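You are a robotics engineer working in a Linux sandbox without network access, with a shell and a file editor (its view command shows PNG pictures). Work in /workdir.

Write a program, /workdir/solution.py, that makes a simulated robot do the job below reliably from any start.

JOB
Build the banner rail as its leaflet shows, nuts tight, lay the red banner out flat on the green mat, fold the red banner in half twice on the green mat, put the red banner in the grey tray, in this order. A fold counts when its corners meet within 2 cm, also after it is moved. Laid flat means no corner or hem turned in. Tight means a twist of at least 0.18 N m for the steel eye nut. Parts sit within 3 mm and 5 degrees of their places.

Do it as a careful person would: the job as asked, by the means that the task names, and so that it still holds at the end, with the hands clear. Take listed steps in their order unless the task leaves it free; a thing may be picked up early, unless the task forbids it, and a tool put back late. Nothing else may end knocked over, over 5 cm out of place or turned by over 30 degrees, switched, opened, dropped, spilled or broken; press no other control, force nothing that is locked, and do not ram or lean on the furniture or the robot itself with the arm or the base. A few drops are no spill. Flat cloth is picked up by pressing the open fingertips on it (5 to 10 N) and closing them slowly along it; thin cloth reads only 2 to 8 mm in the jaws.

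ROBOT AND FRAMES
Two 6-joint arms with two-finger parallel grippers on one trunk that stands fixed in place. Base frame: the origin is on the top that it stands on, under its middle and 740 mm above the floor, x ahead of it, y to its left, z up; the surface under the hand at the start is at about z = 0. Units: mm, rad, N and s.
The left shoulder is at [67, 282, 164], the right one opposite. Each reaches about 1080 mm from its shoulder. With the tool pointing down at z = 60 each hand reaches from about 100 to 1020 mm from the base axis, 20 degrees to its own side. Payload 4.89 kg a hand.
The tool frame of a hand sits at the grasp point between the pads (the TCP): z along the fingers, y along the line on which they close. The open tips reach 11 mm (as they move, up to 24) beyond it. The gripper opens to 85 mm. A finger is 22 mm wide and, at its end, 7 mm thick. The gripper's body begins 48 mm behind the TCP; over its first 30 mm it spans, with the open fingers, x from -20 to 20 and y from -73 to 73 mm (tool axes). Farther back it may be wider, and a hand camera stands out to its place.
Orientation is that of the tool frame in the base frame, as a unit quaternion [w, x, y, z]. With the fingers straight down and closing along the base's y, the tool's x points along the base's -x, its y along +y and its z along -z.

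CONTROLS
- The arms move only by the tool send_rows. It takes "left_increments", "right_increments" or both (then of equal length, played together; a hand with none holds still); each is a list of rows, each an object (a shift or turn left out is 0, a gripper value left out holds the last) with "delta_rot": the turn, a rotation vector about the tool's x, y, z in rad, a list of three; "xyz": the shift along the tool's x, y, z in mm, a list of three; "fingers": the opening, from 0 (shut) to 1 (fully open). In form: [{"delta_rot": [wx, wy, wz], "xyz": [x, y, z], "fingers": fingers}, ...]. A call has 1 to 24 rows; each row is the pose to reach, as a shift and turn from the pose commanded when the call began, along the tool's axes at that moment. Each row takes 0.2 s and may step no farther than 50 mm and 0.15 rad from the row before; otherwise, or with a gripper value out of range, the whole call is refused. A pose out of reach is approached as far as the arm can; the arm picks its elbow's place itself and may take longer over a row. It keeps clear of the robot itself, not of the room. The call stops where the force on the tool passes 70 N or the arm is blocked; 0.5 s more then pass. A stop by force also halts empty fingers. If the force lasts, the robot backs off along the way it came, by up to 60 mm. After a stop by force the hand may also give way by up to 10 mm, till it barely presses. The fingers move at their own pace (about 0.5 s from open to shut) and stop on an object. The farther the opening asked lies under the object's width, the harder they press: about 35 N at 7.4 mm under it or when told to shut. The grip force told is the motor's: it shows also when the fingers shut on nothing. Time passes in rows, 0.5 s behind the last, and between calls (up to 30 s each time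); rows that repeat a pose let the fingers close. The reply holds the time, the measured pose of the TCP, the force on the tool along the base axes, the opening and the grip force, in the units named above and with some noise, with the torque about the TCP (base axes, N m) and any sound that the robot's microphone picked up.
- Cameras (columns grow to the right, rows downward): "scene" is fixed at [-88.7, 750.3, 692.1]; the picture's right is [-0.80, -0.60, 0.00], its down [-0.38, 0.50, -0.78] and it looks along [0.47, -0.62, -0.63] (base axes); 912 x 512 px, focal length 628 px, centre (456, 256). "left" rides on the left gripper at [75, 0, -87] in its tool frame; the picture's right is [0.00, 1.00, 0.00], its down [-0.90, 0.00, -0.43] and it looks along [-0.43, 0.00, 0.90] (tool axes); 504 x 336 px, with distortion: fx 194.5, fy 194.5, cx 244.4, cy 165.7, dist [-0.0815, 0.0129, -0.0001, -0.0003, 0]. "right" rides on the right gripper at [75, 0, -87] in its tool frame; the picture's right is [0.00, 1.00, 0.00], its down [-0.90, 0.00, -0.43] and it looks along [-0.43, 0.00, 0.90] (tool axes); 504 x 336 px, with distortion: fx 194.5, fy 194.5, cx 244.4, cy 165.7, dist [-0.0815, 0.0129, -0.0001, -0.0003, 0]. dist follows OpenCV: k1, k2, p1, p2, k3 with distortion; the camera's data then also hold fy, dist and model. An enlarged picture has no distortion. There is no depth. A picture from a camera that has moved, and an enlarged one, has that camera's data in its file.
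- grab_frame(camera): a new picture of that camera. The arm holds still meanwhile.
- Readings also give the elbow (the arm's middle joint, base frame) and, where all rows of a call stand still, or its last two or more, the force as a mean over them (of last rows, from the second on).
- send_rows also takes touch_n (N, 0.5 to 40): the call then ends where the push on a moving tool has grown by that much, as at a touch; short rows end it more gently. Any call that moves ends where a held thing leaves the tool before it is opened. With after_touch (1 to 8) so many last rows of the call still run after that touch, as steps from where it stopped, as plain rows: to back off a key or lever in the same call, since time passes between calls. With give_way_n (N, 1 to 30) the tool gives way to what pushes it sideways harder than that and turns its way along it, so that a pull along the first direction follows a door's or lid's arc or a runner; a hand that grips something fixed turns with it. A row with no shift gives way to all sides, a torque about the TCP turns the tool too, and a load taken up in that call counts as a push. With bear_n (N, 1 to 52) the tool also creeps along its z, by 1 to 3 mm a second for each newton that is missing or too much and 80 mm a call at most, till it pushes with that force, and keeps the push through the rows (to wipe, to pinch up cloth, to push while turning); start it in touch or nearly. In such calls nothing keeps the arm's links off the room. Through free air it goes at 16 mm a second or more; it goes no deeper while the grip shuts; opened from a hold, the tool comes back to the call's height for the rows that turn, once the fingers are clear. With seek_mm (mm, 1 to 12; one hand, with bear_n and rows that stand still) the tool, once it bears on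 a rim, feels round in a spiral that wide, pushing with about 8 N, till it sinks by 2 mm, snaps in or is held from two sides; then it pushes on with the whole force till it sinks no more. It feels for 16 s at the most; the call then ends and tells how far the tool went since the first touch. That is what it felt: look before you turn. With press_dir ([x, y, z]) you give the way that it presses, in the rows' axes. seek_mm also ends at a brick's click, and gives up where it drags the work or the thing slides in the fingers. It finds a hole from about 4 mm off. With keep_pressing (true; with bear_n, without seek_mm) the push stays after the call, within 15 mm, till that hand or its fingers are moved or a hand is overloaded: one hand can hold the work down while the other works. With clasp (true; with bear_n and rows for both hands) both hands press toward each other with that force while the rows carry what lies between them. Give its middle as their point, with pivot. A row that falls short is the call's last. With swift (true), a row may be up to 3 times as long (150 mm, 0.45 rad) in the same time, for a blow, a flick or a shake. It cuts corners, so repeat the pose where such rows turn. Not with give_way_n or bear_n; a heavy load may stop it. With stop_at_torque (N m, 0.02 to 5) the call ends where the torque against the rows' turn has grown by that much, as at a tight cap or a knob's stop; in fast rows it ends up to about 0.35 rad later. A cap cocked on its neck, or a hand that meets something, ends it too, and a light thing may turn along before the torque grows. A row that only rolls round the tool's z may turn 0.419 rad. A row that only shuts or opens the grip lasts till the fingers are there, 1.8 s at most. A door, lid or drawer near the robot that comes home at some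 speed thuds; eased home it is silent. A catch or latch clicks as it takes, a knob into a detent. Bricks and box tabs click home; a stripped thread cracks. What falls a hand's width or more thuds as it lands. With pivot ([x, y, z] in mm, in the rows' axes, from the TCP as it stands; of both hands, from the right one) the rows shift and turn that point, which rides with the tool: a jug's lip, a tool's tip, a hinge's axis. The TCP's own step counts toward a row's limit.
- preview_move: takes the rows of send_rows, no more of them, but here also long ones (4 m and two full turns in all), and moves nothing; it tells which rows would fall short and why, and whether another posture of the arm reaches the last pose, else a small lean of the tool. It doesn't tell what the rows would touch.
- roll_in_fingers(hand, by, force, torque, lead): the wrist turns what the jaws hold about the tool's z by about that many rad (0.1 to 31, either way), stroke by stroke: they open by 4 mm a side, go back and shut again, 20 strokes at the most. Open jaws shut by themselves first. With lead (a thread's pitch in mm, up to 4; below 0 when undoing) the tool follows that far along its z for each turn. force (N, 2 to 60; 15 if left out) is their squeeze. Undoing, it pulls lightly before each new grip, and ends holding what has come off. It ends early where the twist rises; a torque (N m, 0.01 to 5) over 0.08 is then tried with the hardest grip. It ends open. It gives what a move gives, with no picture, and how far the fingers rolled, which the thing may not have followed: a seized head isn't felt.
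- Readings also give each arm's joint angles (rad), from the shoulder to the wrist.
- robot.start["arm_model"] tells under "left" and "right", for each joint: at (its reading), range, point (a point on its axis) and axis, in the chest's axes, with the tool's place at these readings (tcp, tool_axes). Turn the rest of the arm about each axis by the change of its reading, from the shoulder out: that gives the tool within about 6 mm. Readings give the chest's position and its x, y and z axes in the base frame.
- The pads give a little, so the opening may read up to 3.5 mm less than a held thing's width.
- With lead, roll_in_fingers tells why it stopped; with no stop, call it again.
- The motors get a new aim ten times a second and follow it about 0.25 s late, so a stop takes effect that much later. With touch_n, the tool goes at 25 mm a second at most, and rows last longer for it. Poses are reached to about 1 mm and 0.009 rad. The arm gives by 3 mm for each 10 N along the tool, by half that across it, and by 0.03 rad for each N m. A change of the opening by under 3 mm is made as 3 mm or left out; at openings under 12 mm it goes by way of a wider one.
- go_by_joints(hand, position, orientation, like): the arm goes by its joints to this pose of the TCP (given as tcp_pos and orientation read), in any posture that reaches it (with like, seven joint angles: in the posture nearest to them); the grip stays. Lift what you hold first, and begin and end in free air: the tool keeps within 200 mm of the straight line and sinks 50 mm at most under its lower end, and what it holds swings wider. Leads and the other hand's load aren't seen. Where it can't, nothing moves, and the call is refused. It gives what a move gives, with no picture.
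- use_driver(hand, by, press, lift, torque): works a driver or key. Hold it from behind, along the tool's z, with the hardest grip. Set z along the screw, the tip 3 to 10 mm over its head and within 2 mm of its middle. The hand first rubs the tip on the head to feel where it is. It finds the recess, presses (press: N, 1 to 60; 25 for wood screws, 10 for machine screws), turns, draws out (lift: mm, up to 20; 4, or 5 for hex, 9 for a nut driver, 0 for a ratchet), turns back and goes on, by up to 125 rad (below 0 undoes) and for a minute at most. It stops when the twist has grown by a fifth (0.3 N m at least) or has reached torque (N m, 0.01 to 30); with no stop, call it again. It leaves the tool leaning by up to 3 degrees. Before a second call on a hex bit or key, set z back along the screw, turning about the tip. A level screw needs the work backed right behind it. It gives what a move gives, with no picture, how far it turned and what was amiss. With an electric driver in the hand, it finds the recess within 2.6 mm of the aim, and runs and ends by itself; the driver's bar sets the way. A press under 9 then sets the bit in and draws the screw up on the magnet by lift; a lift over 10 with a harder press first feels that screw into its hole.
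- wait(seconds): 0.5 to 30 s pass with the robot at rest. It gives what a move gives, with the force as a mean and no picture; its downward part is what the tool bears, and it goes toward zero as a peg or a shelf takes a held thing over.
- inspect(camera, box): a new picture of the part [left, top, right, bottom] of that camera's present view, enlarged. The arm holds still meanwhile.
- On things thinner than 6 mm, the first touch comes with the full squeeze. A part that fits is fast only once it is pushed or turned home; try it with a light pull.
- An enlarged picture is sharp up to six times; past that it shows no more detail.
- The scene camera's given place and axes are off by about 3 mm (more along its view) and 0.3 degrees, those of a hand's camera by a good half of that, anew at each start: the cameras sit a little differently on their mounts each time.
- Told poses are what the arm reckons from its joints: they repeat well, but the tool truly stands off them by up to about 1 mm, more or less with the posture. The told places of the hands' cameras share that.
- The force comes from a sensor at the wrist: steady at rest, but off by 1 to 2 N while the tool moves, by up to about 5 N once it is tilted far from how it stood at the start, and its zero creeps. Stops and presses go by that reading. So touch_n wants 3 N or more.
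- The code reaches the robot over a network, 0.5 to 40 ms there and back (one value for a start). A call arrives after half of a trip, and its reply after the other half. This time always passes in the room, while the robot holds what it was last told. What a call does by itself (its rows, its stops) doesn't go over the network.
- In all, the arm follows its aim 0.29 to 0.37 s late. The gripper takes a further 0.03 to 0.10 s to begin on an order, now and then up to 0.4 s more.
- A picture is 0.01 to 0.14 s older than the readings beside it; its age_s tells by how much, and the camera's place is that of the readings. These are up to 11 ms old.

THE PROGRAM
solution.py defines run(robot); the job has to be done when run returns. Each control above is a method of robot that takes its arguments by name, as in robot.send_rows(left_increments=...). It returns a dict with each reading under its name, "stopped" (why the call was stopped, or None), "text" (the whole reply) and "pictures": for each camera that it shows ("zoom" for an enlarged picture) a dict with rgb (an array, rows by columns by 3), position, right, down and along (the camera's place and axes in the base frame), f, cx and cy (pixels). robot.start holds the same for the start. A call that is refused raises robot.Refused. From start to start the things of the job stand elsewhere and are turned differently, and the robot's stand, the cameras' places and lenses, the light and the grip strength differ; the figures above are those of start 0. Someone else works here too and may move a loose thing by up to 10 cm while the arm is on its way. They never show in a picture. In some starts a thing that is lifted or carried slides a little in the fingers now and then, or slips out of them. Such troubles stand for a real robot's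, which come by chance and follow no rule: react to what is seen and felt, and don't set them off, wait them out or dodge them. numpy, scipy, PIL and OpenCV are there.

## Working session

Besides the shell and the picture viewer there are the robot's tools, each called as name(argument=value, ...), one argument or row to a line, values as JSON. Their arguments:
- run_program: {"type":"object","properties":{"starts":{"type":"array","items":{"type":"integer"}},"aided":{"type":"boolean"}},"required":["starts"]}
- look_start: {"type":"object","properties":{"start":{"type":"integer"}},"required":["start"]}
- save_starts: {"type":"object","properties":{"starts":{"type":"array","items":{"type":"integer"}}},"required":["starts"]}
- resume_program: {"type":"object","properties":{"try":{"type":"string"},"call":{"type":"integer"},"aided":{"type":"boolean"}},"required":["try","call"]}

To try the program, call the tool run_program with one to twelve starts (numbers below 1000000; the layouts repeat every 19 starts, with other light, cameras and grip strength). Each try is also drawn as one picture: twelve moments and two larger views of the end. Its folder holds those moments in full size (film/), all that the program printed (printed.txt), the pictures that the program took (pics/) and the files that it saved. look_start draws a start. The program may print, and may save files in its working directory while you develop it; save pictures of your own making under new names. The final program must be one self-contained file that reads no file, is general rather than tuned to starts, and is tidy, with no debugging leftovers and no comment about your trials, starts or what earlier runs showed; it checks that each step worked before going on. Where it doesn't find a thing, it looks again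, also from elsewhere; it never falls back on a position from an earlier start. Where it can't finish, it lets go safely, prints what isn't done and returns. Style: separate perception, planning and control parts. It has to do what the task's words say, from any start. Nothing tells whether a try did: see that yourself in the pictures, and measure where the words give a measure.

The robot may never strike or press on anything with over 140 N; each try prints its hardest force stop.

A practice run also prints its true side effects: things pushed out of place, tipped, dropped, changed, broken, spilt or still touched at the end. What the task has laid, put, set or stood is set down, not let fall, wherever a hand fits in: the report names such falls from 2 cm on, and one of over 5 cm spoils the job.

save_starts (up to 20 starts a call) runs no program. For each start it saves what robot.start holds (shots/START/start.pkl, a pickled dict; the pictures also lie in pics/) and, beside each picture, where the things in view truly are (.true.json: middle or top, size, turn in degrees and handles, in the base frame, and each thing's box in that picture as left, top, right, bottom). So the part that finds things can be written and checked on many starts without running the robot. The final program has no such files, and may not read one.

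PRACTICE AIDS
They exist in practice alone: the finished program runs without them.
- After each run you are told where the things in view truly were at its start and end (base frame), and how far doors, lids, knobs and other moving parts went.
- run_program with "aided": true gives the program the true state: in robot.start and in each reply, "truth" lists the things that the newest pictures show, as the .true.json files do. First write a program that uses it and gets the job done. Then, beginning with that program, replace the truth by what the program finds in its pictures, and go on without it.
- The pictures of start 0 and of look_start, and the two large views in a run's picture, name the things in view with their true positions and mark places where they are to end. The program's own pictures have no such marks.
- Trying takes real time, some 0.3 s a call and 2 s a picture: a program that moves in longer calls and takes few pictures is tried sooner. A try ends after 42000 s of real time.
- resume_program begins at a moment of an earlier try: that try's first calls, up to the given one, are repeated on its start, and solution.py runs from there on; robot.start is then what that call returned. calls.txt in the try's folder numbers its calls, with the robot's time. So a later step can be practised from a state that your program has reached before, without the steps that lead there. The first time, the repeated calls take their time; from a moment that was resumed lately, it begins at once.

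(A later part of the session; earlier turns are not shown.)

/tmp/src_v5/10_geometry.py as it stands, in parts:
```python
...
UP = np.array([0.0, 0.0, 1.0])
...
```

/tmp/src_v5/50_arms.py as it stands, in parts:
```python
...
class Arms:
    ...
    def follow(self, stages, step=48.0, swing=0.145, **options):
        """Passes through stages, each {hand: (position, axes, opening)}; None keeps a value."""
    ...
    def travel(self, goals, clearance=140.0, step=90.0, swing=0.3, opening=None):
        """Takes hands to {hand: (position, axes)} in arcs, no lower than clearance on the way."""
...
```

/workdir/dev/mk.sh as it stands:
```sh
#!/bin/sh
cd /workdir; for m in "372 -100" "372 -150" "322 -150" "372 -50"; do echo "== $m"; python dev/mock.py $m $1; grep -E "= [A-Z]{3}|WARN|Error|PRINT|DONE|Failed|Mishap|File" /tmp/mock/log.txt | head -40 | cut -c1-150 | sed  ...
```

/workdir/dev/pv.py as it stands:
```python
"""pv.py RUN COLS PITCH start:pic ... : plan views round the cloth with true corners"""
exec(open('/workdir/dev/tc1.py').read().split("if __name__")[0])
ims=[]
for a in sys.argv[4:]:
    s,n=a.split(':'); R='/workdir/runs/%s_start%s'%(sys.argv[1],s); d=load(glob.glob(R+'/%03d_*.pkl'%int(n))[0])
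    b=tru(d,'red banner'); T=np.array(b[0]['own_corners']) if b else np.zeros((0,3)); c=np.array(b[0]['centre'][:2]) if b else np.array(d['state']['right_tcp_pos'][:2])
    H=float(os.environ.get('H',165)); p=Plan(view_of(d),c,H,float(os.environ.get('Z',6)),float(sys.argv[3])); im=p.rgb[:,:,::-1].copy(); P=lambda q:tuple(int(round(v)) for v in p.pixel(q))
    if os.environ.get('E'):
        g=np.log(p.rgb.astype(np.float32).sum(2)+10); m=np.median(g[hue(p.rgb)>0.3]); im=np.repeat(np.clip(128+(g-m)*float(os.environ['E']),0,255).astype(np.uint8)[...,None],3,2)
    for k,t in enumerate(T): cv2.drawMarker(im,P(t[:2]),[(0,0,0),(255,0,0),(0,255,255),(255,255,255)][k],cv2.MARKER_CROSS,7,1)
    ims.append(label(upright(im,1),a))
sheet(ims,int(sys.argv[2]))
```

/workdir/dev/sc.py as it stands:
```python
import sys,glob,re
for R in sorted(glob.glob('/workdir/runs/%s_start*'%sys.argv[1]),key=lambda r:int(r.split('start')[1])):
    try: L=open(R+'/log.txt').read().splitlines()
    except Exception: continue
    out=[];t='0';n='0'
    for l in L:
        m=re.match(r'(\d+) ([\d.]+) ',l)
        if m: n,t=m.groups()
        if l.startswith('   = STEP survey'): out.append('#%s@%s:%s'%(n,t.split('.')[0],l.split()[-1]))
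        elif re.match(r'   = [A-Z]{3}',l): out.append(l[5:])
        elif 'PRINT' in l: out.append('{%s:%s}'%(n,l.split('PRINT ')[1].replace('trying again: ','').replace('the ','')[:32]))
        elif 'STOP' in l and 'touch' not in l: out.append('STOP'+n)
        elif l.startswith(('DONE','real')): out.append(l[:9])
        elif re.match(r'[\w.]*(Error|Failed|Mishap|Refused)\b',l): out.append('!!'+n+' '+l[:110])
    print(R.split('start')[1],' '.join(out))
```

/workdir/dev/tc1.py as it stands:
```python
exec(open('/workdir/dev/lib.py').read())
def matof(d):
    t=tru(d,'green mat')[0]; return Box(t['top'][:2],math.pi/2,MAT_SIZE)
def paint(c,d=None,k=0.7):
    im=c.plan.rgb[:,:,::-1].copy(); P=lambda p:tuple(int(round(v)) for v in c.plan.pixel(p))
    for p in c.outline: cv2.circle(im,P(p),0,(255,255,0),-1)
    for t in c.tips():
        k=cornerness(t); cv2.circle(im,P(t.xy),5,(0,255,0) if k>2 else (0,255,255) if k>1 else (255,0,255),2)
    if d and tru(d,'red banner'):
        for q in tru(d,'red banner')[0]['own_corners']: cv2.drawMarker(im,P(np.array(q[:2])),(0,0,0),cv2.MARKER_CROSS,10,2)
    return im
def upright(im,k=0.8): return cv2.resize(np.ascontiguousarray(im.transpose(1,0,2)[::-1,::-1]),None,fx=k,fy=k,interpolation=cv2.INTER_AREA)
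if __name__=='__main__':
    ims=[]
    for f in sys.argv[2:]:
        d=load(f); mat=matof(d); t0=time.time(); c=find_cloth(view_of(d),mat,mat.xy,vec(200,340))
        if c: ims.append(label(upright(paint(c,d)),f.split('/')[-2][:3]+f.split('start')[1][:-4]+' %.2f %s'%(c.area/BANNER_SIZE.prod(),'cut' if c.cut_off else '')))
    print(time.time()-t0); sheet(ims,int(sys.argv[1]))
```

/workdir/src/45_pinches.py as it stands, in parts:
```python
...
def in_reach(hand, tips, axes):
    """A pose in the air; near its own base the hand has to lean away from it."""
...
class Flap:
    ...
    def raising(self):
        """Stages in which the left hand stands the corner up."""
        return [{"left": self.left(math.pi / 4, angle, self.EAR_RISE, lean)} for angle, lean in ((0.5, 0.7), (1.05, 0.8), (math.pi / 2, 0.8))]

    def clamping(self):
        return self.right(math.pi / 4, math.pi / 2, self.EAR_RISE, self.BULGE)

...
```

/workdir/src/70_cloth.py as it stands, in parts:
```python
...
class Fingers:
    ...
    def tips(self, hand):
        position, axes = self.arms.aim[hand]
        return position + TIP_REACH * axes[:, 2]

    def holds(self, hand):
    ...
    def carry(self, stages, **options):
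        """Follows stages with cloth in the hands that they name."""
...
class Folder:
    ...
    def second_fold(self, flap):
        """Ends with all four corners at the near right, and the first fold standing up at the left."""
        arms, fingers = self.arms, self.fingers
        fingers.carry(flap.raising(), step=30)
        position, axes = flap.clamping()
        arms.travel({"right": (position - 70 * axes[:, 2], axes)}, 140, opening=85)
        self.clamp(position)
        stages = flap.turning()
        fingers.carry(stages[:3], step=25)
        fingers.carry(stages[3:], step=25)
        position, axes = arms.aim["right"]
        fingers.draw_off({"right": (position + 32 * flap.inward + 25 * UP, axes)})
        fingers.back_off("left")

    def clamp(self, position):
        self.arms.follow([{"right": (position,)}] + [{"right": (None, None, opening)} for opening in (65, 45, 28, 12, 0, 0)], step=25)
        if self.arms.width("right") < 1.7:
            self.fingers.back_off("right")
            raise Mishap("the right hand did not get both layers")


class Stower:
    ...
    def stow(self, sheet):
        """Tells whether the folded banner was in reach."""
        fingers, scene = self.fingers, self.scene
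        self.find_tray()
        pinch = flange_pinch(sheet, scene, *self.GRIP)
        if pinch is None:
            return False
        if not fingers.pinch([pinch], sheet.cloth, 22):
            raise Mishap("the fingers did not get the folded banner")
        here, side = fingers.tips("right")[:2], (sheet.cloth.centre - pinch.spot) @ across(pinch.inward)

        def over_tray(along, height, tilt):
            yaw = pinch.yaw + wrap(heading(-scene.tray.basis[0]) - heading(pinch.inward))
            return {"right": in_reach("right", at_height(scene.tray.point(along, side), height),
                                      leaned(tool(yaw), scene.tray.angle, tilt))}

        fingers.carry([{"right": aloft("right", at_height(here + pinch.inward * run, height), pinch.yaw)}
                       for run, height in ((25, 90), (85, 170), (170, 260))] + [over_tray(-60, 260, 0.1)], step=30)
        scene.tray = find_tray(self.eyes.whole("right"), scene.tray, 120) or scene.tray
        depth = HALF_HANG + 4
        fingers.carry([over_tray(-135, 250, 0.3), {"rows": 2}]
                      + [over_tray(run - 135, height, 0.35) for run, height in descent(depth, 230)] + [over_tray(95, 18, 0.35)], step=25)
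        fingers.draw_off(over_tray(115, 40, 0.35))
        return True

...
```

```bash
cd /workdir; python - <<'EOF'
p='src/70_cloth.py'; s=open(p).read()
s=s.replace('''        fingers.carry(flap.raising(), step=30)
        position, axes = flap.clamping()
        arms.travel({"right": (position - 70 * axes[:, 2], axes)}, 140, opening=85)
        self.clamp(position)''','''        position, axes = flap.clamping()
        arms.travel({"right": (position - 80 * axes[:, 2], axes)}, 140, opening=85)
        fingers.carry(flap.raising(), step=30)
        self.clamp(position)''')
s=s.replace('''        position, axes = self.arms.aim[hand]
        self.arms.follow([{hand: (position + 3 * UP, None, 16), "rows": 2}, {hand: (position + 3 * UP - 45 * axes[:, 2],)},
                          {hand: (position + 40 * UP - 45 * axes[:, 2], None, 38)}], step=25)''','''        tips, axes = self.tips(hand), self.arms.aim[hand][1]
        self.arms.follow([{hand: (*in_reach(hand, tips + rise * UP - back * axes[:, 2], axes), opening), "rows": 2}
                          for rise, back, opening in ((3, 0, 16), (3, 45, 16), (45, 45, 38))])''')
s=s.replace('''                       for run, height in ((25, 90), (85, 170), (170, 260))] + [over_tray(-60, 260, 0.1)], step=30)
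''','''                       for run, height in ((25, 90), (85, 170), (170, 260))], step=30)
        self.arms.travel(over_tray(-60, 260, 0.1), 260, 40, 0.145)
''')
open(p,'w').write(s)
EOF
dev/build.sh f2 v3 && dev/mk.sh 3; for e in 0 1 2 3; do EAR=$e ES=45 dev/mk.sh 3 | cut -c1-130; done
```

```text
== 372 -100
VAR0| 1.00|WIP| 1.00|STR| 0.91|STR| 1.00|FLAT|FOLD2|   WARN {'near': (75, 10, [228, 30, 46, 230, -114, 42])}|   WARN {'near': (76, 0, [225, 31, 37, 227, -114, 33])}|   WARN {'near': (101, 5, [225, 56, 119, 195, -114, 108])}|   WARN {'near': (110, 0, [235, 63, 144, 195, -114, 137])}| 0.24|STOW|END/S-1|DONE|
== 372 -150
VAR0| 1.00|WIP| 1.00|STR| 0.91|STR| 1.00|FLAT|FOLD2|   WARN {'near': (75, 10, [228, 30, 46, 230, -114, 42])}|   WARN {'near': (76, 0, [225, 31, 37, 227, -114, 33])}|   WARN {'near': (101, 5, [225, 56, 119, 195, -114, 108])}|   WARN {'near': (108, 0, [233, 62, 144, 195, -114, 137])}| 0.24|STOW|END/S-1|DONE|
== 322 -150
VAR0| 1.00|WIP| 1.00|STR| 0.91|STR| 1.00|FLAT|FOLD2|   WARN {'near': (72, 10, [178, 30, 46, 180, -114, 42])}|   WARN {'near': (74, 0, [175, 31, 37, 177, -114, 33])}|   WARN {'near': (92, 5, [175, 53, 121, 145, -114, 108])}|   WARN {'near': (102, 0, [185, 59, 144, 145, -114, 138])}| 0.24|STOW|END/S-1|DONE|
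== 372 -50
VAR0| 1.00|WIP| 1.00|STR| 0.91|STR| 1.00|FLAT|FOLD2|   WARN {'near': (75, 10, [228, 30, 46, 230, -114, 42])}|   WARN {'near': (76, 0, [225, 31, 37, 227, -114, 33])}|   WARN {'near': (101, 5, [225, 56, 119, 195, -114, 108])}| 0.24|STOW|END/S-1|DONE|
== 372 -100
VAR0| 1.00|WIP| 1.00|SCR| 1.00|FLAT|FOLD2|   WARN {'near': (75, 10, [228, 30, 46, 230, -114, 42])}|   WARN {'near': (76, 0, [225, 
== 372 -150
VAR0| 1.00|WIP| 1.00|SCR| 1.00|FLAT|FOLD2|   WARN {'near': (75, 10, [228, 30, 46, 230, -114, 42])}|   WARN {'near': (76, 0, [225, 
== 322 -150
VAR0| 1.00|WIP| 1.00|SCR| 1.00|FLAT|FOLD2|   WARN {'near': (72, 10, [178, 30, 46, 180, -114, 42])}|   WARN {'near': (74, 0, [175, 
== 372 -50
VAR0| 1.00|WIP| 1.00|SCR| 1.00|FLAT|FOLD2|   WARN {'near': (75, 10, [228, 30, 46, 230, -114, 42])}|   WARN {'near': (76, 0, [225, 
== 372 -100
VAR0| 1.00|WIP| 1.00|SCR| 1.00|FLAT|FOLD2|   WARN {'near': (75, 10, [228, 30, 46, 230, -114, 42])}|   WARN {'near': (76, 0, [225, 
== 372 -150
VAR0| 1.00|   WARN {'near': (98, 6, [365, 4, 130, 322, -265, 129])}|   WARN {'near': (106, 0, [351, 8, 87, 307, -269, 87])}|WIP| 1
== 322 -150
VAR0| 1.00|WIP| 1.00|SCR| 1.00|FLAT|FOLD2|   WARN {'near': (72, 10, [178, 30, 46, 180, -114, 42])}|   WARN {'near': (74, 0, [175, 
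== 372 -50
VAR0| 1.00|WIP| 1.00|SCR| 1.00|FLAT|FOLD2|   WARN {'near': (75, 10, [228, 30, 46, 230, -114, 42])}|   WARN {'near': (76, 0, [225, 
== 372 -100
VAR0| 1.00|   WARN {'near': (104, 6, [323, 88, 105, 337, -191, 104])}|WIP| 1.00|SCR| 1.00|FLAT|FOLD2|   WARN {'near': (75, 10, [22
== 372 -150
VAR0| 1.00|   WARN {'near': (104, 6, [323, 38, 105, 337, -241, 104])}|WIP| 1.00|SCR| 1.00|FLAT|FOLD2|   WARN {'near': (75, 10, [22
== 322 -150
VAR0| 1.00|WIP| 1.00|HEM+1| 0.91|WIP| 0.91|STR| 1.00|FLAT|FOLD2|   WARN {'near': (72, 10, [178, 30, 46, 180, -114, 42])}|   WARN {
== 372 -50
VAR0| 1.00|WIP| 1.00|SCR| 1.00|FLAT|FOLD2|   WARN {'near': (75, 10, [228, 30, 46, 230, -114, 42])}|   WARN {'near': (76, 0, [225, 
== 372 -100
VAR0| 1.00|WIP| 1.00|SCR| 1.00|FLAT|FOLD2|   WARN {'near': (75, 10, [228, 30, 46, 230, -114, 42])}|   WARN {'near': (76, 0, [225, 
== 372 -150
VAR0| 1.00|WIP| 1.00|SCR| 1.00|FLAT|FOLD2|   WARN {'near': (75, 10, [228, 30, 46, 230, -114, 42])}|   WARN {'near': (76, 0, [225, 
== 322 -150
VAR0| 1.00|WIP| 1.00|SCR| 1.00|FLAT|FOLD2|   WARN {'near': (72, 10, [178, 30, 46, 180, -114, 42])}|   WARN {'near': (74, 0, [175, 
== 372 -50
VAR0| 1.00|WIP| 1.00|SCR| 1.00|FLAT|FOLD2|   WARN {'near': (75, 10, [228, 30, 46, 230, -114, 42])}|   WARN {'near': (76, 0, [225, 
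```

run_program(
  starts=[153,155,164,165,166,167,169,172,183,184,185,186],
  aided=true,
)

```text
start 153: the program ran to its end; ended at 217 s after 131 calls; force stops 0; side effects: banner is still touched; picture: runs/038_start153/film.png
truly, at the start (base frame, mm): black clamp strip middle [274.0, 326.0, 5.0], turned 2.0 degrees; white nylon spacer middle [480.0, 351.0, 5.0], turned 51.0 degrees; white nylon spacer middle [385.0, 391.0, 5.0], turned -67.0 degrees; steel eye nut middle [201.0, 441.0, 8.0], turned -91.0 degrees; steel eye nut middle [267.0, 393.0, 8.0], turned -107.0 degrees; red banner middle [366.0, -69.0, 24.0], its own corners [[283.0, -181.0, 4.0], [388.0, -138.0, 4.0], [530.0, -93.0, 4.0], [363.0, -4.0, 37.0]], 23% lying open; green mat top [372.0, -100.0, 3.0], turned -90.0 degrees; grey tray top [388.0, -535.0, 4.0], turned -96.0 degrees; banner rail leaflet middle [648.0, 215.0, 133.0], turned -91.0 degrees; banner rail middle [372.0, 235.0, 29.0], turned 0.0 degrees
truly, at the end (base frame, mm): black clamp strip middle [274.0, 326.0, 5.0], turned 2.0 degrees; white nylon spacer middle [480.0, 351.0, 5.0], turned 51.0 degrees; white nylon spacer middle [385.0, 391.0, 5.0], turned -67.0 degrees; steel eye nut middle [201.0, 441.0, 8.0], turned -91.0 degrees; steel eye nut middle [267.0, 393.0, 8.0], turned -107.0 degrees; red banner middle [215.0, -109.0, 155.0], its own corners [[243.0, 110.0, 249.0], [244.0, -23.0, 9.0], [214.0, -303.0, 245.0], [220.0, -210.0, 29.0]], 30% lying open; green mat top [372.0, -100.0, 3.0], turned -90.0 degrees; grey tray top [388.0, -535.0, 4.0], turned -96.0 degrees; banner rail middle [372.0, 235.0, 29.0], turned 0.0 degrees; grey tray middle [388.0, -535.0, 18.0], turned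 -96.0 degrees

start 155: the program ran to its end; ended at 216 s after 140 calls; force stops 0; side effects: none; picture: runs/038_start155/film.png
truly, at the start (base frame, mm): black clamp strip middle [281.0, 273.0, 5.0], turned -8.0 degrees; white nylon spacer middle [319.0, 386.0, 5.0], turned -124.0 degrees; white nylon spacer middle [305.0, 342.0, 5.0], turned -88.0 degrees; steel eye nut middle [383.0, 407.0, 8.0], turned 104.0 degrees; steel eye nut middle [250.0, 381.0, 8.0], turned 20.0 degrees; red banner middle [312.0, -154.0, 25.0], its own corners [[256.0, -279.0, 4.0], [343.0, -218.0, 4.0], [473.0, -159.0, 4.0], [303.0, -81.0, 16.0]], 25% lying open; green mat top [322.0, -150.0, 3.0], turned -90.0 degrees; grey tray top [424.0, -590.0, 4.0], turned -95.0 degrees; banner rail leaflet middle [599.0, 197.0, 133.0], turned -90.0 degrees; banner rail middle [322.0, 185.0, 29.0], turned 0.0 degrees
truly, at the end (base frame, mm): black clamp strip middle [281.0, 273.0, 5.0], turned -8.0 degrees; white nylon spacer middle [319.0, 386.0, 5.0], turned -124.0 degrees; white nylon spacer middle [305.0, 342.0, 5.0], turned -88.0 degrees; steel eye nut middle [383.0, 407.0, 8.0], turned 104.0 degrees; steel eye nut middle [250.0, 381.0, 8.0], turned 20.0 degrees; red banner middle [335.0, -109.0, 5.0], its own corners [[469.0, -326.0, 4.0], [195.0, -324.0, 4.0], [199.0, 112.0, 4.0], [473.0, 106.0, 4.0]], 100% lying open; green mat top [322.0, -150.0, 3.0], turned -90.0 degrees; grey tray top [424.0, -590.0, 4.0], turned -95.0 degrees; banner rail middle [322.0, 185.0, 29.0], turned 0.0 degrees; banner rail leaflet middle [599.0, 197.0, 133.0], turned -90.0 degrees

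start 164: the program ran to its end; ended at 217 s after 133 calls; force stops 0; side effects: banner is still touched; picture: runs/038_start164/film.png
truly, at the start (base frame, mm): black clamp strip middle [364.0, 271.0, 5.0], turned -1.0 degrees; white nylon spacer middle [446.0, 372.0, 5.0], turned 63.0 degrees; white nylon spacer middle [176.0, 391.0, 5.0], turned -85.0 degrees; steel eye nut middle [37.0, 172.0, 8.0], turned -7.0 degrees; steel eye nut middle [375.0, 348.0, 8.0], turned 125.0 degrees; red banner middle [367.0, -94.0, 25.0], its own corners [[288.0, -198.0, 4.0], [391.0, -157.0, 4.0], [525.0, -120.0, 6.0], [369.0, -22.0, 29.0]], 23% lying open; green mat top [372.0, -150.0, 3.0], turned -90.0 degrees; grey tray top [401.0, -581.0, 4.0], turned -84.0 degrees; banner rail leaflet middle [644.0, 150.0, 133.0], turned -90.0 degrees; banner rail middle [372.0, 185.0, 29.0], turned 0.0 degrees
truly, at the end (base frame, mm): black clamp strip middle [364.0, 271.0, 5.0], turned -1.0 degrees; white nylon spacer middle [446.0, 372.0, 5.0], turned 63.0 degrees; white nylon spacer middle [176.0, 391.0, 5.0], turned -85.0 degrees; steel eye nut middle [37.0, 172.0, 8.0], turned -7.0 degrees; steel eye nut middle [375.0, 348.0, 8.0], turned 125.0 degrees; red banner middle [395.0, 82.0, 266.0], its own corners [[431.0, 113.0, 34.0], [429.0, 19.0, 117.0], [375.0, 57.0, 477.0], [387.0, 55.0, 262.0]], 11% lying open; green mat top [372.0, -150.0, 3.0], turned -90.0 degrees; grey tray top [401.0, -581.0, 4.0], turned -84.0 degrees; banner rail middle [372.0, 185.0, 29.0], turned 0.0 degrees; banner rail leaflet middle [649.0, 151.0, 133.0], turned -90.0 degrees

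start 165: the program ran to its end; ended at 218 s after 135 calls; force stops 0; side effects: banner is still touched; picture: runs/038_start165/film.png
truly, at the start (base frame, mm): black clamp strip middle [297.0, 254.0, 5.0], turned 179.0 degrees; white nylon spacer middle [365.0, 319.0, 5.0], turned 155.0 degrees; white nylon spacer middle [40.0, 226.0, 5.0], turned -77.0 degrees; steel eye nut middle [259.0, 411.0, 8.0], turned 128.0 degrees; red banner middle [314.0, -169.0, 24.0], its own corners [[216.0, -249.0, 4.0], [309.0, -219.0, 4.0], [466.0, -239.0, 4.0], [333.0, -106.0, 39.0]], 24% lying open; green mat top [322.0, -150.0, 3.0], turned -90.0 degrees; grey tray top [319.0, -582.0, 4.0], turned -82.0 degrees; banner rail leaflet middle [594.0, 150.0, 133.0], turned -90.0 degrees; banner rail middle [322.0, 185.0, 29.0], turned 0.0 degrees
truly, at the end (base frame, mm): black clamp strip middle [297.0, 254.0, 5.0], turned 179.0 degrees; white nylon spacer middle [365.0, 319.0, 5.0], turned 155.0 degrees; white nylon spacer middle [40.0, 226.0, 5.0], turned -77.0 degrees; steel eye nut middle [259.0, 411.0, 8.0], turned 128.0 degrees; steel eye nut middle [90.0, 282.0, 8.0], turned 79.0 degrees; red banner middle [336.0, 84.0, 267.0], its own corners [[326.0, 102.0, 31.0], [313.0, 19.0, 132.0], [320.0, 63.0, 473.0], [369.0, 70.0, 261.0]], 10% lying open; green mat top [322.0, -150.0, 3.0], turned -90.0 degrees; grey tray top [319.0, -582.0, 4.0], turned -82.0 degrees; banner rail middle [322.0, 185.0, 29.0], turned 0.0 degrees; banner rail leaflet middle [594.0, 150.0, 133.0], turned -90.0 degrees

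start 166: the program ran to its end; ended at 215 s after 131 calls; force stops 0; side effects: banner is still touched; picture: runs/038_start166/film.png
truly, at the start (base frame, mm): black clamp strip middle [323.0, 244.0, 5.0], turned -1.0 degrees; white nylon spacer middle [378.0, 402.0, 5.0], turned -44.0 degrees; steel eye nut middle [282.0, 403.0, 8.0], turned 101.0 degrees; steel eye nut middle [423.0, 355.0, 8.0], turned 171.0 degrees; red banner middle [326.0, -177.0, 23.0], its own corners [[211.0, -254.0, 4.0], [317.0, -257.0, 4.0], [479.0, -253.0, 4.0], [343.0, -102.0, 4.0]], 31% lying open; green mat top [322.0, -150.0, 3.0], turned -90.0 degrees; grey tray top [358.0, -594.0, 4.0], turned -96.0 degrees; banner rail leaflet middle [594.0, 150.0, 133.0], turned -90.0 degrees; banner rail middle [322.0, 185.0, 29.0], turned 0.0 degrees
truly, at the end (base frame, mm): black clamp strip middle [323.0, 244.0, 5.0], turned -1.0 degrees; white nylon spacer middle [378.0, 402.0, 5.0], turned -44.0 degrees; steel eye nut middle [423.0, 355.0, 8.0], turned 171.0 degrees; red banner middle [339.0, -190.0, 20.0], its own corners [[385.0, 19.0, 16.0], [370.0, -151.0, 4.0], [326.0, -406.0, 61.0], [350.0, -255.0, 11.0]], 53% lying open; green mat top [322.0, -150.0, 3.0], turned -90.0 degrees; grey tray top [358.0, -594.0, 4.0], turned -96.0 degrees; banner rail middle [322.0, 185.0, 29.0], turned 0.0 degrees; grey tray middle [358.0, -594.0, 18.0], turned -96.0 degrees; banner rail leaflet middle [594.0, 150.0, 133.0], turned -90.0 degrees

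start 167: the program ran to its end; ended at 215 s after 135 calls; force stops 0; side effects: banner is still touched; picture: runs/038_start167/film.png
truly, at the start (base frame, mm): black clamp strip middle [300.0, 312.0, 5.0], turned 5.0 degrees; white nylon spacer middle [300.0, 430.0, 5.0], turned 51.0 degrees; white nylon spacer middle [259.0, 398.0, 5.0], turned -105.0 degrees; steel eye nut middle [380.0, 442.0, 8.0], turned -59.0 degrees; steel eye nut middle [477.0, 400.0, 8.0], turned 154.0 degrees; red banner middle [340.0, -57.0, 23.0], its own corners [[254.0, -171.0, 4.0], [360.0, -141.0, 4.0], [504.0, -59.0, 4.0], [342.0, 12.0, 29.0]], 24% lying open; green mat top [372.0, -100.0, 3.0], turned -90.0 degrees; grey tray top [465.0, -526.0, 4.0], turned -78.0 degrees; banner rail leaflet middle [644.0, 200.0, 133.0], turned -90.0 degrees; banner rail middle [372.0, 235.0, 29.0], turned 0.0 degrees
truly, at the end (base frame, mm): black clamp strip middle [300.0, 312.0, 5.0], turned 5.0 degrees; white nylon spacer middle [300.0, 430.0, 5.0], turned 51.0 degrees; white nylon spacer middle [259.0, 398.0, 5.0], turned -105.0 degrees; steel eye nut middle [380.0, 442.0, 8.0], turned -59.0 degrees; steel eye nut middle [477.0, 400.0, 8.0], turned 154.0 degrees; red banner middle [417.0, -96.0, 6.0], its own corners [[461.0, 161.0, 4.0], [265.0, -9.0, 16.0], [476.0, -298.0, 5.0], [295.0, -208.0, 17.0]], 62% lying open; green mat top [372.0, -100.0, 3.0], turned -90.0 degrees; banner rail middle [372.0, 235.0, 29.0], turned 0.0 degrees; banner rail leaflet middle [644.0, 200.0, 133.0], turned -90.0 degrees; grey tray middle [465.0, -526.0, 18.0], turned -78.0 degrees

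start 169: the program ran to its end; ended at 215 s after 144 calls; force stops 0; side effects: banner is still touched; picture: runs/038_start169/film.png
truly, at the start (base frame, mm): black clamp strip middle [303.0, 340.0, 5.0], turned 4.0 degrees; white nylon spacer middle [214.0, 421.0, 5.0], turned 60.0 degrees; white nylon spacer middle [422.0, 392.0, 5.0], turned 169.0 degrees; steel eye nut middle [490.0, 322.0, 8.0], turned 15.0 degrees; steel eye nut middle [407.0, 451.0, 8.0], turned 106.0 degrees; red banner middle [354.0, -109.0, 25.0], its own corners [[235.0, -165.0, 4.0], [343.0, -169.0, 5.0], [484.0, -204.0, 4.0], [401.0, -43.0, 16.0]], 25% lying open; green mat top [372.0, -100.0, 3.0], turned -90.0 degrees; grey tray top [475.0, -522.0, 4.0], turned -70.0 degrees; banner rail leaflet middle [644.0, 200.0, 133.0], turned -90.0 degrees; banner rail middle [372.0, 235.0, 29.0], turned 0.0 degrees
truly, at the end (base frame, mm): black clamp strip middle [303.0, 340.0, 5.0], turned 4.0 degrees; white nylon spacer middle [214.0, 421.0, 5.0], turned 60.0 degrees; white nylon spacer middle [422.0, 392.0, 5.0], turned 169.0 degrees; steel eye nut middle [490.0, 322.0, 8.0], turned 15.0 degrees; steel eye nut middle [407.0, 451.0, 8.0], turned 106.0 degrees; red banner middle [412.0, -148.0, 11.0], its own corners [[373.0, -130.0, 4.0], [525.0, 59.0, 4.0], [296.0, -158.0, 4.0], [316.0, -289.0, 4.0]], 50% lying open; green mat top [372.0, -100.0, 3.0], turned -90.0 degrees; grey tray middle [475.0, -522.0, 18.0], turned -70.0 degrees; banner rail middle [372.0, 235.0, 29.0], turned 0.0 degrees; banner rail leaflet middle [644.0, 200.0, 133.0], turned -90.0 degrees

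start 172: the program ran to its end; ended at 216 s after 135 calls; force stops 0; side effects: banner is still touched; picture: runs/038_start172/film.png
truly, at the start (base frame, mm): black clamp strip middle [274.0, 326.0, 5.0], turned 2.0 degrees; white nylon spacer middle [480.0, 351.0, 5.0], turned 51.0 degrees; white nylon spacer middle [385.0, 391.0, 5.0], turned -67.0 degrees; steel eye nut middle [201.0, 441.0, 8.0], turned -91.0 degrees; steel eye nut middle [267.0, 393.0, 8.0], turned -107.0 degrees; red banner middle [366.0, -69.0, 24.0], its own corners [[283.0, -181.0, 4.0], [388.0, -138.0, 4.0], [530.0, -93.0, 4.0], [363.0, -4.0, 37.0]], 23% lying open; green mat top [372.0, -100.0, 3.0], turned -90.0 degrees; grey tray top [388.0, -535.0, 4.0], turned -96.0 degrees; banner rail leaflet middle [648.0, 215.0, 133.0], turned -91.0 degrees; banner rail middle [372.0, 235.0, 29.0], turned 0.0 degrees
truly, at the end (base frame, mm): black clamp strip middle [274.0, 326.0, 5.0], turned 2.0 degrees; white nylon spacer middle [480.0, 351.0, 5.0], turned 51.0 degrees; white nylon spacer middle [385.0, 391.0, 5.0], turned -67.0 degrees; steel eye nut middle [201.0, 441.0, 8.0], turned -91.0 degrees; steel eye nut middle [267.0, 393.0, 8.0], turned -107.0 degrees; red banner middle [391.0, -58.0, 6.0], its own corners [[488.0, 157.0, 8.0], [273.0, 140.0, 4.0], [260.0, -278.0, 4.0], [528.0, -268.0, 3.0]], 95% lying open; green mat top [372.0, -100.0, 3.0], turned -90.0 degrees; banner rail middle [372.0, 235.0, 29.0], turned 0.0 degrees; grey tray middle [388.0, -535.0, 18.0], turned -96.0 degrees; banner rail leaflet middle [648.0, 215.0, 133.0], turned -91.0 degrees

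start 183: the program ran to its end; ended at 215 s after 134 calls; force stops 0; side effects: banner is still touched; picture: runs/038_start183/film.png
truly, at the start (base frame, mm): black clamp strip middle [364.0, 271.0, 5.0], turned -1.0 degrees; white nylon spacer middle [446.0, 372.0, 5.0], turned 63.0 degrees; white nylon spacer middle [176.0, 391.0, 5.0], turned -85.0 degrees; steel eye nut middle [37.0, 172.0, 8.0], turned -7.0 degrees; steel eye nut middle [375.0, 348.0, 8.0], turned 125.0 degrees; red banner middle [367.0, -94.0, 25.0], its own corners [[288.0, -198.0, 4.0], [391.0, -157.0, 4.0], [525.0, -120.0, 6.0], [369.0, -22.0, 29.0]], 23% lying open; green mat top [372.0, -150.0, 3.0], turned -90.0 degrees; banner rail leaflet middle [644.0, 150.0, 133.0], turned -90.0 degrees; banner rail middle [372.0, 185.0, 29.0], turned 0.0 degrees
truly, at the end (base frame, mm): black clamp strip middle [364.0, 271.0, 5.0], turned -1.0 degrees; white nylon spacer middle [446.0, 372.0, 5.0], turned 63.0 degrees; white nylon spacer middle [176.0, 391.0, 5.0], turned -85.0 degrees; steel eye nut middle [37.0, 172.0, 8.0], turned -7.0 degrees; steel eye nut middle [375.0, 348.0, 8.0], turned 125.0 degrees; red banner middle [235.0, -148.0, 203.0], its own corners [[204.0, -286.0, 98.0], [226.0, -366.0, 209.0], [246.0, -5.0, 50.0], [220.0, 64.0, 242.0]], 29% lying open; green mat top [372.0, -150.0, 3.0], turned -90.0 degrees; grey tray top [401.0, -581.0, 4.0], turned -84.0 degrees; banner rail middle [372.0, 185.0, 29.0], turned 0.0 degrees; grey tray middle [401.0, -581.0, 18.0], turned -84.0 degrees

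start 184: the program ran to its end; ended at 217 s after 143 calls; force stops 0; side effects: banner is still touched; picture: runs/038_start184/film.png
truly, at the start (base frame, mm): black clamp strip middle [297.0, 254.0, 5.0], turned 179.0 degrees; white nylon spacer middle [365.0, 319.0, 5.0], turned 155.0 degrees; white nylon spacer middle [40.0, 226.0, 5.0], turned -77.0 degrees; steel eye nut middle [259.0, 411.0, 8.0], turned 128.0 degrees; steel eye nut middle [90.0, 282.0, 8.0], turned 79.0 degrees; red banner middle [314.0, -169.0, 24.0], its own corners [[216.0, -249.0, 4.0], [309.0, -219.0, 4.0], [466.0, -239.0, 4.0], [333.0, -106.0, 39.0]], 24% lying open; green mat top [322.0, -150.0, 3.0], turned -90.0 degrees; grey tray top [319.0, -582.0, 4.0], turned -82.0 degrees; banner rail leaflet middle [594.0, 150.0, 133.0], turned -90.0 degrees
truly, at the end (base frame, mm): black clamp strip middle [297.0, 254.0, 5.0], turned 179.0 degrees; white nylon spacer middle [365.0, 319.0, 5.0], turned 155.0 degrees; white nylon spacer middle [40.0, 226.0, 5.0], turned -77.0 degrees; steel eye nut middle [259.0, 411.0, 8.0], turned 128.0 degrees; red banner middle [326.0, -258.0, 32.0], its own corners [[382.0, -298.0, 4.0], [350.0, -105.0, 5.0], [327.0, -113.0, 4.0], [359.0, -299.0, 9.0]], 25% lying open; green mat top [322.0, -150.0, 3.0], turned -90.0 degrees; grey tray top [319.0, -582.0, 4.0], turned -82.0 degrees; grey tray middle [319.0, -582.0, 18.0], turned -82.0 degrees; banner rail middle [322.0, 185.0, 29.0], turned 0.0 degrees; banner rail leaflet middle [594.0, 150.0, 133.0], turned -90.0 degrees

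start 185: the program ran to its end; ended at 217 s after 135 calls; force stops 0; side effects: banner is still touched; picture: runs/038_start185/film.png
truly, at the start (base frame, mm): black clamp strip middle [323.0, 244.0, 5.0], turned -1.0 degrees; white nylon spacer middle [51.0, 286.0, 5.0], turned 14.0 degrees; white nylon spacer middle [378.0, 402.0, 5.0], turned -44.0 degrees; steel eye nut middle [282.0, 403.0, 8.0], turned 101.0 degrees; steel eye nut middle [423.0, 355.0, 8.0], turned 171.0 degrees; red banner middle [326.0, -177.0, 23.0], its own corners [[211.0, -254.0, 4.0], [317.0, -257.0, 4.0], [479.0, -253.0, 4.0], [343.0, -102.0, 4.0]], 31% lying open; green mat top [322.0, -150.0, 3.0], turned -90.0 degrees; grey tray top [358.0, -594.0, 4.0], turned -96.0 degrees; banner rail leaflet middle [594.0, 150.0, 133.0], turned -90.0 degrees; banner rail middle [322.0, 185.0, 29.0], turned 0.0 degrees
truly, at the end (base frame, mm): black clamp strip middle [323.0, 244.0, 5.0], turned -1.0 degrees; white nylon spacer middle [51.0, 286.0, 5.0], turned 14.0 degrees; white nylon spacer middle [378.0, 402.0, 5.0], turned -44.0 degrees; steel eye nut middle [423.0, 355.0, 8.0], turned 171.0 degrees; red banner middle [341.0, -110.0, 5.0], its own corners [[479.0, 82.0, 4.0], [205.0, 89.0, 6.0], [196.0, -304.0, 4.0], [474.0, -307.0, 4.0]], 90% lying open; green mat top [322.0, -150.0, 3.0], turned -90.0 degrees; grey tray top [358.0, -594.0, 4.0], turned -96.0 degrees; banner rail leaflet middle [596.0, 150.0, 133.0], turned -90.0 degrees; banner rail middle [322.0, 185.0, 29.0], turned 0.0 degrees

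start 186: the program ran to its end; ended at 215 s after 141 calls; force stops 0; side effects: banner is still touched; picture: runs/038_start186/film.png
truly, at the start (base frame, mm): black clamp strip middle [300.0, 311.0, 5.0], turned 4.0 degrees; white nylon spacer middle [300.0, 430.0, 5.0], turned 51.0 degrees; white nylon spacer middle [260.0, 397.0, 5.0], turned -105.0 degrees; steel eye nut middle [381.0, 442.0, 8.0], turned -59.0 degrees; steel eye nut middle [477.0, 400.0, 8.0], turned 154.0 degrees; red banner middle [340.0, -57.0, 23.0], its own corners [[254.0, -171.0, 4.0], [360.0, -141.0, 4.0], [504.0, -59.0, 4.0], [342.0, 12.0, 29.0]], 24% lying open; green mat top [372.0, -100.0, 3.0], turned -90.0 degrees; grey tray top [465.0, -527.0, 4.0], turned -78.0 degrees; banner rail leaflet middle [644.0, 200.0, 133.0], turned -90.0 degrees; banner rail middle [372.0, 235.0, 29.0], turned 0.0 degrees
truly, at the end (base frame, mm): black clamp strip middle [300.0, 311.0, 5.0], turned 4.0 degrees; white nylon spacer middle [300.0, 430.0, 5.0], turned 51.0 degrees; white nylon spacer middle [260.0, 397.0, 5.0], turned -105.0 degrees; steel eye nut middle [381.0, 442.0, 8.0], turned -59.0 degrees; steel eye nut middle [477.0, 400.0, 8.0], turned 154.0 degrees; red banner middle [388.0, -212.0, 20.0], its own corners [[387.0, -252.0, 4.0], [400.0, -79.0, 4.0], [333.0, -70.0, 14.0], [448.0, -188.0, 4.0]], 28% lying open; green mat top [372.0, -100.0, 3.0], turned -90.0 degrees; grey tray top [465.0, -527.0, 4.0], turned -78.0 degrees; banner rail middle [372.0, 235.0, 29.0], turned 0.0 degrees; banner rail leaflet middle [644.0, 200.0, 133.0], turned -90.0 degrees; grey tray middle [465.0, -527.0, 18.0], turned -78.0 degrees
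```

```bash
cd /workdir; python dev/sc.py 038; grep -h "= flap" runs/038_start*/log.txt
```

```text
153 VAR3 #5@3:0.23/o0.23 COR OPP NXT0 #40@63:0.96/o0.95 WIP #54@83:0.98/o0.98 PLA #61@93:1.00/o1.00 SCR #72@110:1.00/o0.98 FLAT {83:first fold is not even} #89@144:0.41/P14 COR OPP NONXT #115@189:0.62/o0.59 COR OPP !!131 SystemError: dev time limit real 1938
155 VAR2 #5@2:0.25/o0.25 COR OPP NXT0 #40@62:0.98/o0.97 WIP #51@79:0.98/o0.97 STR #58@87:1.01/o0.99 FLAT {69:first fold is not even} #75@115:0.37/P25 COR STOP82 {82:banner slipped out of right hand} #85@129:0.41/o0.39 COR OPP NXT0 #122@190:0.97/o0.96 WIP #133@207:0.97/o0.96 STR !!140 SystemError: dev time limit real 2070
164 VAR3 #5@3:0.23/o0.23 COR OPP NXT0 #41@65:0.98/o0.96 WIP #52@83:1.01/o0.98 PLA #59@92:1.01/o0.99 STR #66@101:1.02/o0.99 SCR #77@118:1.02/o1.00 PLA #84@127:1.02/o1.00 FLAT {95:first fold is not even} #101@160:0.36/P17 COR OPP NONXT #126@205:0.63/o0.60 COR !!133 SystemError: dev time limit real 1965
165 VAR3 #5@3:0.24/o0.24 COR OPP NXT0 #39@64:0.99/o0.98 WIP #50@82:1.00/o0.98 SCR #64@102:0.98/o0.97 PLA #71@112:1.01/o1.00 PLA #78@121:1.01/o0.99 STR #85@130:1.02/o1.00 FLAT {96:first fold is not even} #102@159:0.43/P38 COR OPP NONXT #128@205:0.30/P59 COR !!135 SystemError: dev time limit real 2102
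166 VAR0 #5@3:0.31/o0.31 COR OPP NXT0 #40@63:0.94/o0.93 HEM+1 #53@87:0.96/o0.95 WIP #64@107:0.96/o0.96 STR #71@115:1.02/o1.00 FLAT {82:first fold is not even} #88@144:0.37/P21 COR OPP NONXT #116@191:0.61/o0.58 COR OPP !!131 SystemError: dev time limit real 1974
167 VAR3 #5@4:0.24/o0.24 COR OPP NXT0 #39@62:0.99/o0.97 WIP #50@79:0.99/o0.97 PLA #57@88:1.01/o1.00 STR #64@96:1.02/o1.00 STR #71@105:1.02/o1.00 FLAT {82:first fold is not even} #88@135:0.50/P40 COR OPP NONXT #113@178:0.32/P41 COR OPP !!135 SystemError: dev time limit real 2080
169 VAR2 #5@3:0.24/o0.25 COR OPP NXT0 #50@73:1.01/o0.96 WIP #61@91:1.02/o0.99 PLA #68@100:1.03/o0.99 FLAT FOLD2 #89@144:0.27/S12 STOW END/S79 #108@175:0.23/S79 COR OPP !!130 SystemError: dev time limit real 2285
172 VAR2 #5@3:0.23/o0.23 COR OPP NXT0 #40@61:1.01/o1.00 WIP #51@79:1.01/o1.00 FLAT {62:first fold is not even} #68@106:0.43/P20 COR OPP NONXT #94@150:0.62/o0.60 COR OPP NXT0 #130@209:0.96/o0.95 !!135 SystemError: dev time limit real 2128
183 VAR1 #5@3:0.23/o0.23 COR OPP NXT0 #39@61:1.01/o0.99 WIP #50@80:1.01/o0.99 FLAT FOLD2 #71@128:0.27/S10 STOW END/S93 #90@161:0.21/P21 COR NOOPP #102@185:0.29/P26 COR OPP !!120 SystemError: dev time limit real 2045
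184 VAR3 #5@4:0.23/o0.24 COR STOP20 OPP NXT0 #50@75:0.93/o0.91 HEM+1 #63@96:0.96/o0.93 WIP #74@113:0.98/o0.96 PLA #81@122:1.02/o0.99 FLAT FOLD2 #102@169:0.27/S18 STOW END/S117 #121@200:0.21/o0.26 COR !!129 SystemError: dev time limit real 2202
185 VAR3 #5@3:0.31/o0.31 COR OPP NXT0 #41@67:0.97/o0.96 HEM+1 #54@89:0.97/o0.97 WIP #65@107:1.00/o1.00 PLA #72@116:0.93/o0.91 STR #80@126:0.99/o1.00 SCR #91@145:0.98/o1.00 PLA #98@155:0.88/o0.87 STR #106@166:0.96/o0.95 HEM-1 #119@189:1.01/o0.98 WIP #130@209:1.01/o0.98 FLAT !!135 SystemError: dev time limit real 1766
186 VAR3 #5@4:0.24/o0.24 COR OPP NXT0 #41@65:0.97/o0.95 WIP #52@81:0.97/o0.96 STR #59@90:1.01/o0.98 SCR #70@108:1.01/o1.00 FLAT FOLD2 #91@153:0.27/S18 STOW END/S109 #110@187:0.22/P55 COR NOOPP #123@210:0.28/o0.28 !!127 SystemError: dev time limit real 1986
   = flap (526.2,-183.2,4.5) half 140.7 (202.3,11.2) P6
   = flap (530.0,-182.0,4.5) half 141.6 (202.0,9.9) P4
   = flap (477.5,-181.3,4.5) half 143.3 (201.0,12.0) P14
   = flap (528.8,-181.0,4.5) half 141.0 (201.0,11.3) P9
```

```bash
cd /workdir; for s in 153 155 164 165 166 167 172 169 183 184 186; do echo "== $s"; grep -A3 "pic .*find_flap" runs/038_start$s/log.txt | grep -E "sheet|flap \(" | cut -c1-200; grep -B4 "pic .*find_flap" runs/038_start$s/log.txt | grep "C v" | tail -1; done; ls runs/038_start183/ | head -60; python dev/pv.py 038 4 1.0 $(for s in 153 155 164 165 166 167 172 183; do f=$(ls runs/038_start$s/*find_flap.pkl | head -1); echo $s:$(basename $f | cut -c1-3); done)
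```

```text
== 153
   = sheet sides (225.0,268.9,213.1,288.9) gaps (9.9,3.0,9.7,5.0) dents (1.9,13.3,4.9,3.8) skew 22 (529.3,41.5) (260.5,33.9) (237.1,-177.9) (525.9,-183.5)
   C v (526,-177,4) (250,-176,5) (242,-164,6) (516,-181,5) open 0.5 top 29.0
== 155
   = sheet sides (221.6,276.2,219.6,291.5) gaps (8.3,6.0,18.1,1.7) dents (2.0,2.9,2.6,1.9) skew 17 (480.7,41.5) (204.5,42.0) (184.3,-176.6) (475.8,-180.1)
   C v (476,-181,4) (200,-177,4) (185,-157,4) (460,-180,6) open 0.51 top 25.0
== 164
   = sheet sides (222.5,272.9,218.7,288.1) gaps (9.1,3.4,6.2,2.3) dents (2.0,3.3,1.8,3.1) skew 9 (531.2,38.7) (258.3,43.8) (239.5,-174.1) (527.4,-183.8)
   C v (525,-183,4) (250,-176,4) (243,-168,7) (515,-178,16) open 0.5 top 25.0
== 165
   = sheet sides (226.1,272.5,210.6,298.5) gaps (8.6,4.2,28.0,1.9) dents (3.0,10.9,8.1,4.7) skew 37 (481.5,45.7) (209.3,33.4) (175.6,-174.6) (474.1,-180.3)
   C v (472,-181,4) (204,-166,23) (179,-143,4) (454,-181,6) open 0.49 top 32.0
== 166
   = sheet sides (220.9,273.6,218.5,290.4) gaps (3.2,5.7,16.2,3.1) dents (2.9,2.4,2.2,2.0) skew 8 (479.0,39.4) (205.4,41.8) (188.7,-176.0) (479.0,-181.5)
   C v (476,-180,4) (200,-177,4) (187,-160,4) (463,-181,6) open 0.51 top 25.0
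== 167
   = sheet sides (224.1,273.6,219.7,303.6) gaps (6.7,1.5,27.3,2.6) dents (3.1,6.4,16.5,2.1) skew 29 (531.9,44.0) (258.2,45.2) (221.1,-171.4) (524.6,-180.1)
   C v (522,-179,4) (247,-172,4) (226,-138,4) (501,-179,7) open 0.51 top 34.0
== 172
   = sheet sides (221.1,277.8,215.6,292.3) gaps (10.7,1.2,11.3,2.8) dents (1.9,3.7,3.7,1.9) skew 12 (530.6,38.0) (252.9,48.3) (228.1,-165.9) (519.9,-182.9)
   C v (521,-180,4) (246,-165,5) (230,-153,4) (505,-179,6) open 0.52 top 25.0
== 169
   = sheet sides (225.5,277.1,223.3,281.4) gaps (10.0,1.4,1.8,3.1) dents (1.5,2.6,1.9,2.2) skew 7 (530.1,42.3) (253.0,43.4) (244.8,-179.8) (526.2,-183.2)
   = flap (526.2,-183.2,4.5) half 140.7 (202.3,11.2) P6
   C v (526,-180,4) (250,-174,4) (247,-179,6) (525,-181,5) open 0.51 top 25.0
== 183
   = sheet sides (223.2,274.9,223.7,283.3) gaps (8.0,4.2,3.2,1.5) dents (2.4,1.6,1.4,3.0) skew 8 (530.9,41.2) (255.9,41.5) (246.8,-182.0) (530.0,-182.0)
   = flap (530.0,-182.0,4.5) half 141.6 (202.0,9.9) P4
   C v (526,-181,4) (250,-176,4) (251,-178,5) (522,-181,6) open 0.49 top 26.0
== 184
   = sheet sides (224.4,276.6,218.2,286.6) gaps (8.4,4.1,8.5,4.2) dents (3.6,3.2,1.7,1.9) skew 10 (481.0,43.1) (204.3,42.8) (191.0,-175.0) (477.5,-181.3)
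   = flap (477.5,-181.3,4.5) half 143.3 (201.0,12.0) P14
   C v (479,-178,4) (205,-175,4) (193,-169,6) (471,-182,6) open 0.5 top 25.0
== 186
   = sheet sides (225.2,272.4,212.4,282.0) gaps (8.5,8.3,5.2,4.4) dents (2.3,14.9,2.4,1.7) skew 15 (532.4,44.2) (260.1,36.2) (246.8,-175.8) (528.8,-181.0)
   = flap (528.8,-181.0,4.5) half 141.0 (201.0,11.3) P9
   C v (529,-178,4) (255,-176,4) (247,-172,6) (522,-179,5) open 0.49 top 27.0
001___init__.pkl
002___init__.pkl
003_go.pkl
004_survey.pkl
005_expect_unmoved.pkl
006_look_from_left.pkl
007_expect_unmoved.pkl
008_look_from_left.pkl
009_expect_unmoved.pkl
010_survey.pkl
011_expect_unmoved.pkl
012_survey.pkl
013_expect_unmoved.pkl
014_find_flap.pkl
015_survey.pkl
016_find_tray.pkl
017_expect_unmoved.pkl
018_stow.pkl
019_survey.pkl
020_survey.pkl
021_survey.pkl
022_survey.pkl
023_expect_unmoved.pkl
024_look_from_left.pkl
025_survey.pkl
026_expect_unmoved.pkl
027_look_from_left.pkl
028_expect_unmoved.pkl
calls.txt
film
film.png
log.txt
pics
printed.txt
solution.py
x_064_ear_left.png
x_064_ear_right.png
x_064_ear_scene.png
x_065_clamped_right.png
x_065_clamped_scene.png
x_067_laid_left.png
x_067_laid_right.png
x_067_laid_scene.png
x_069_folded_left.png
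x_079_stowpinch_right.png
x_079_stowpinch_scene.png
x_083_laid_left.png
x_083_laid_right.png
x_083_laid_scene.png
```

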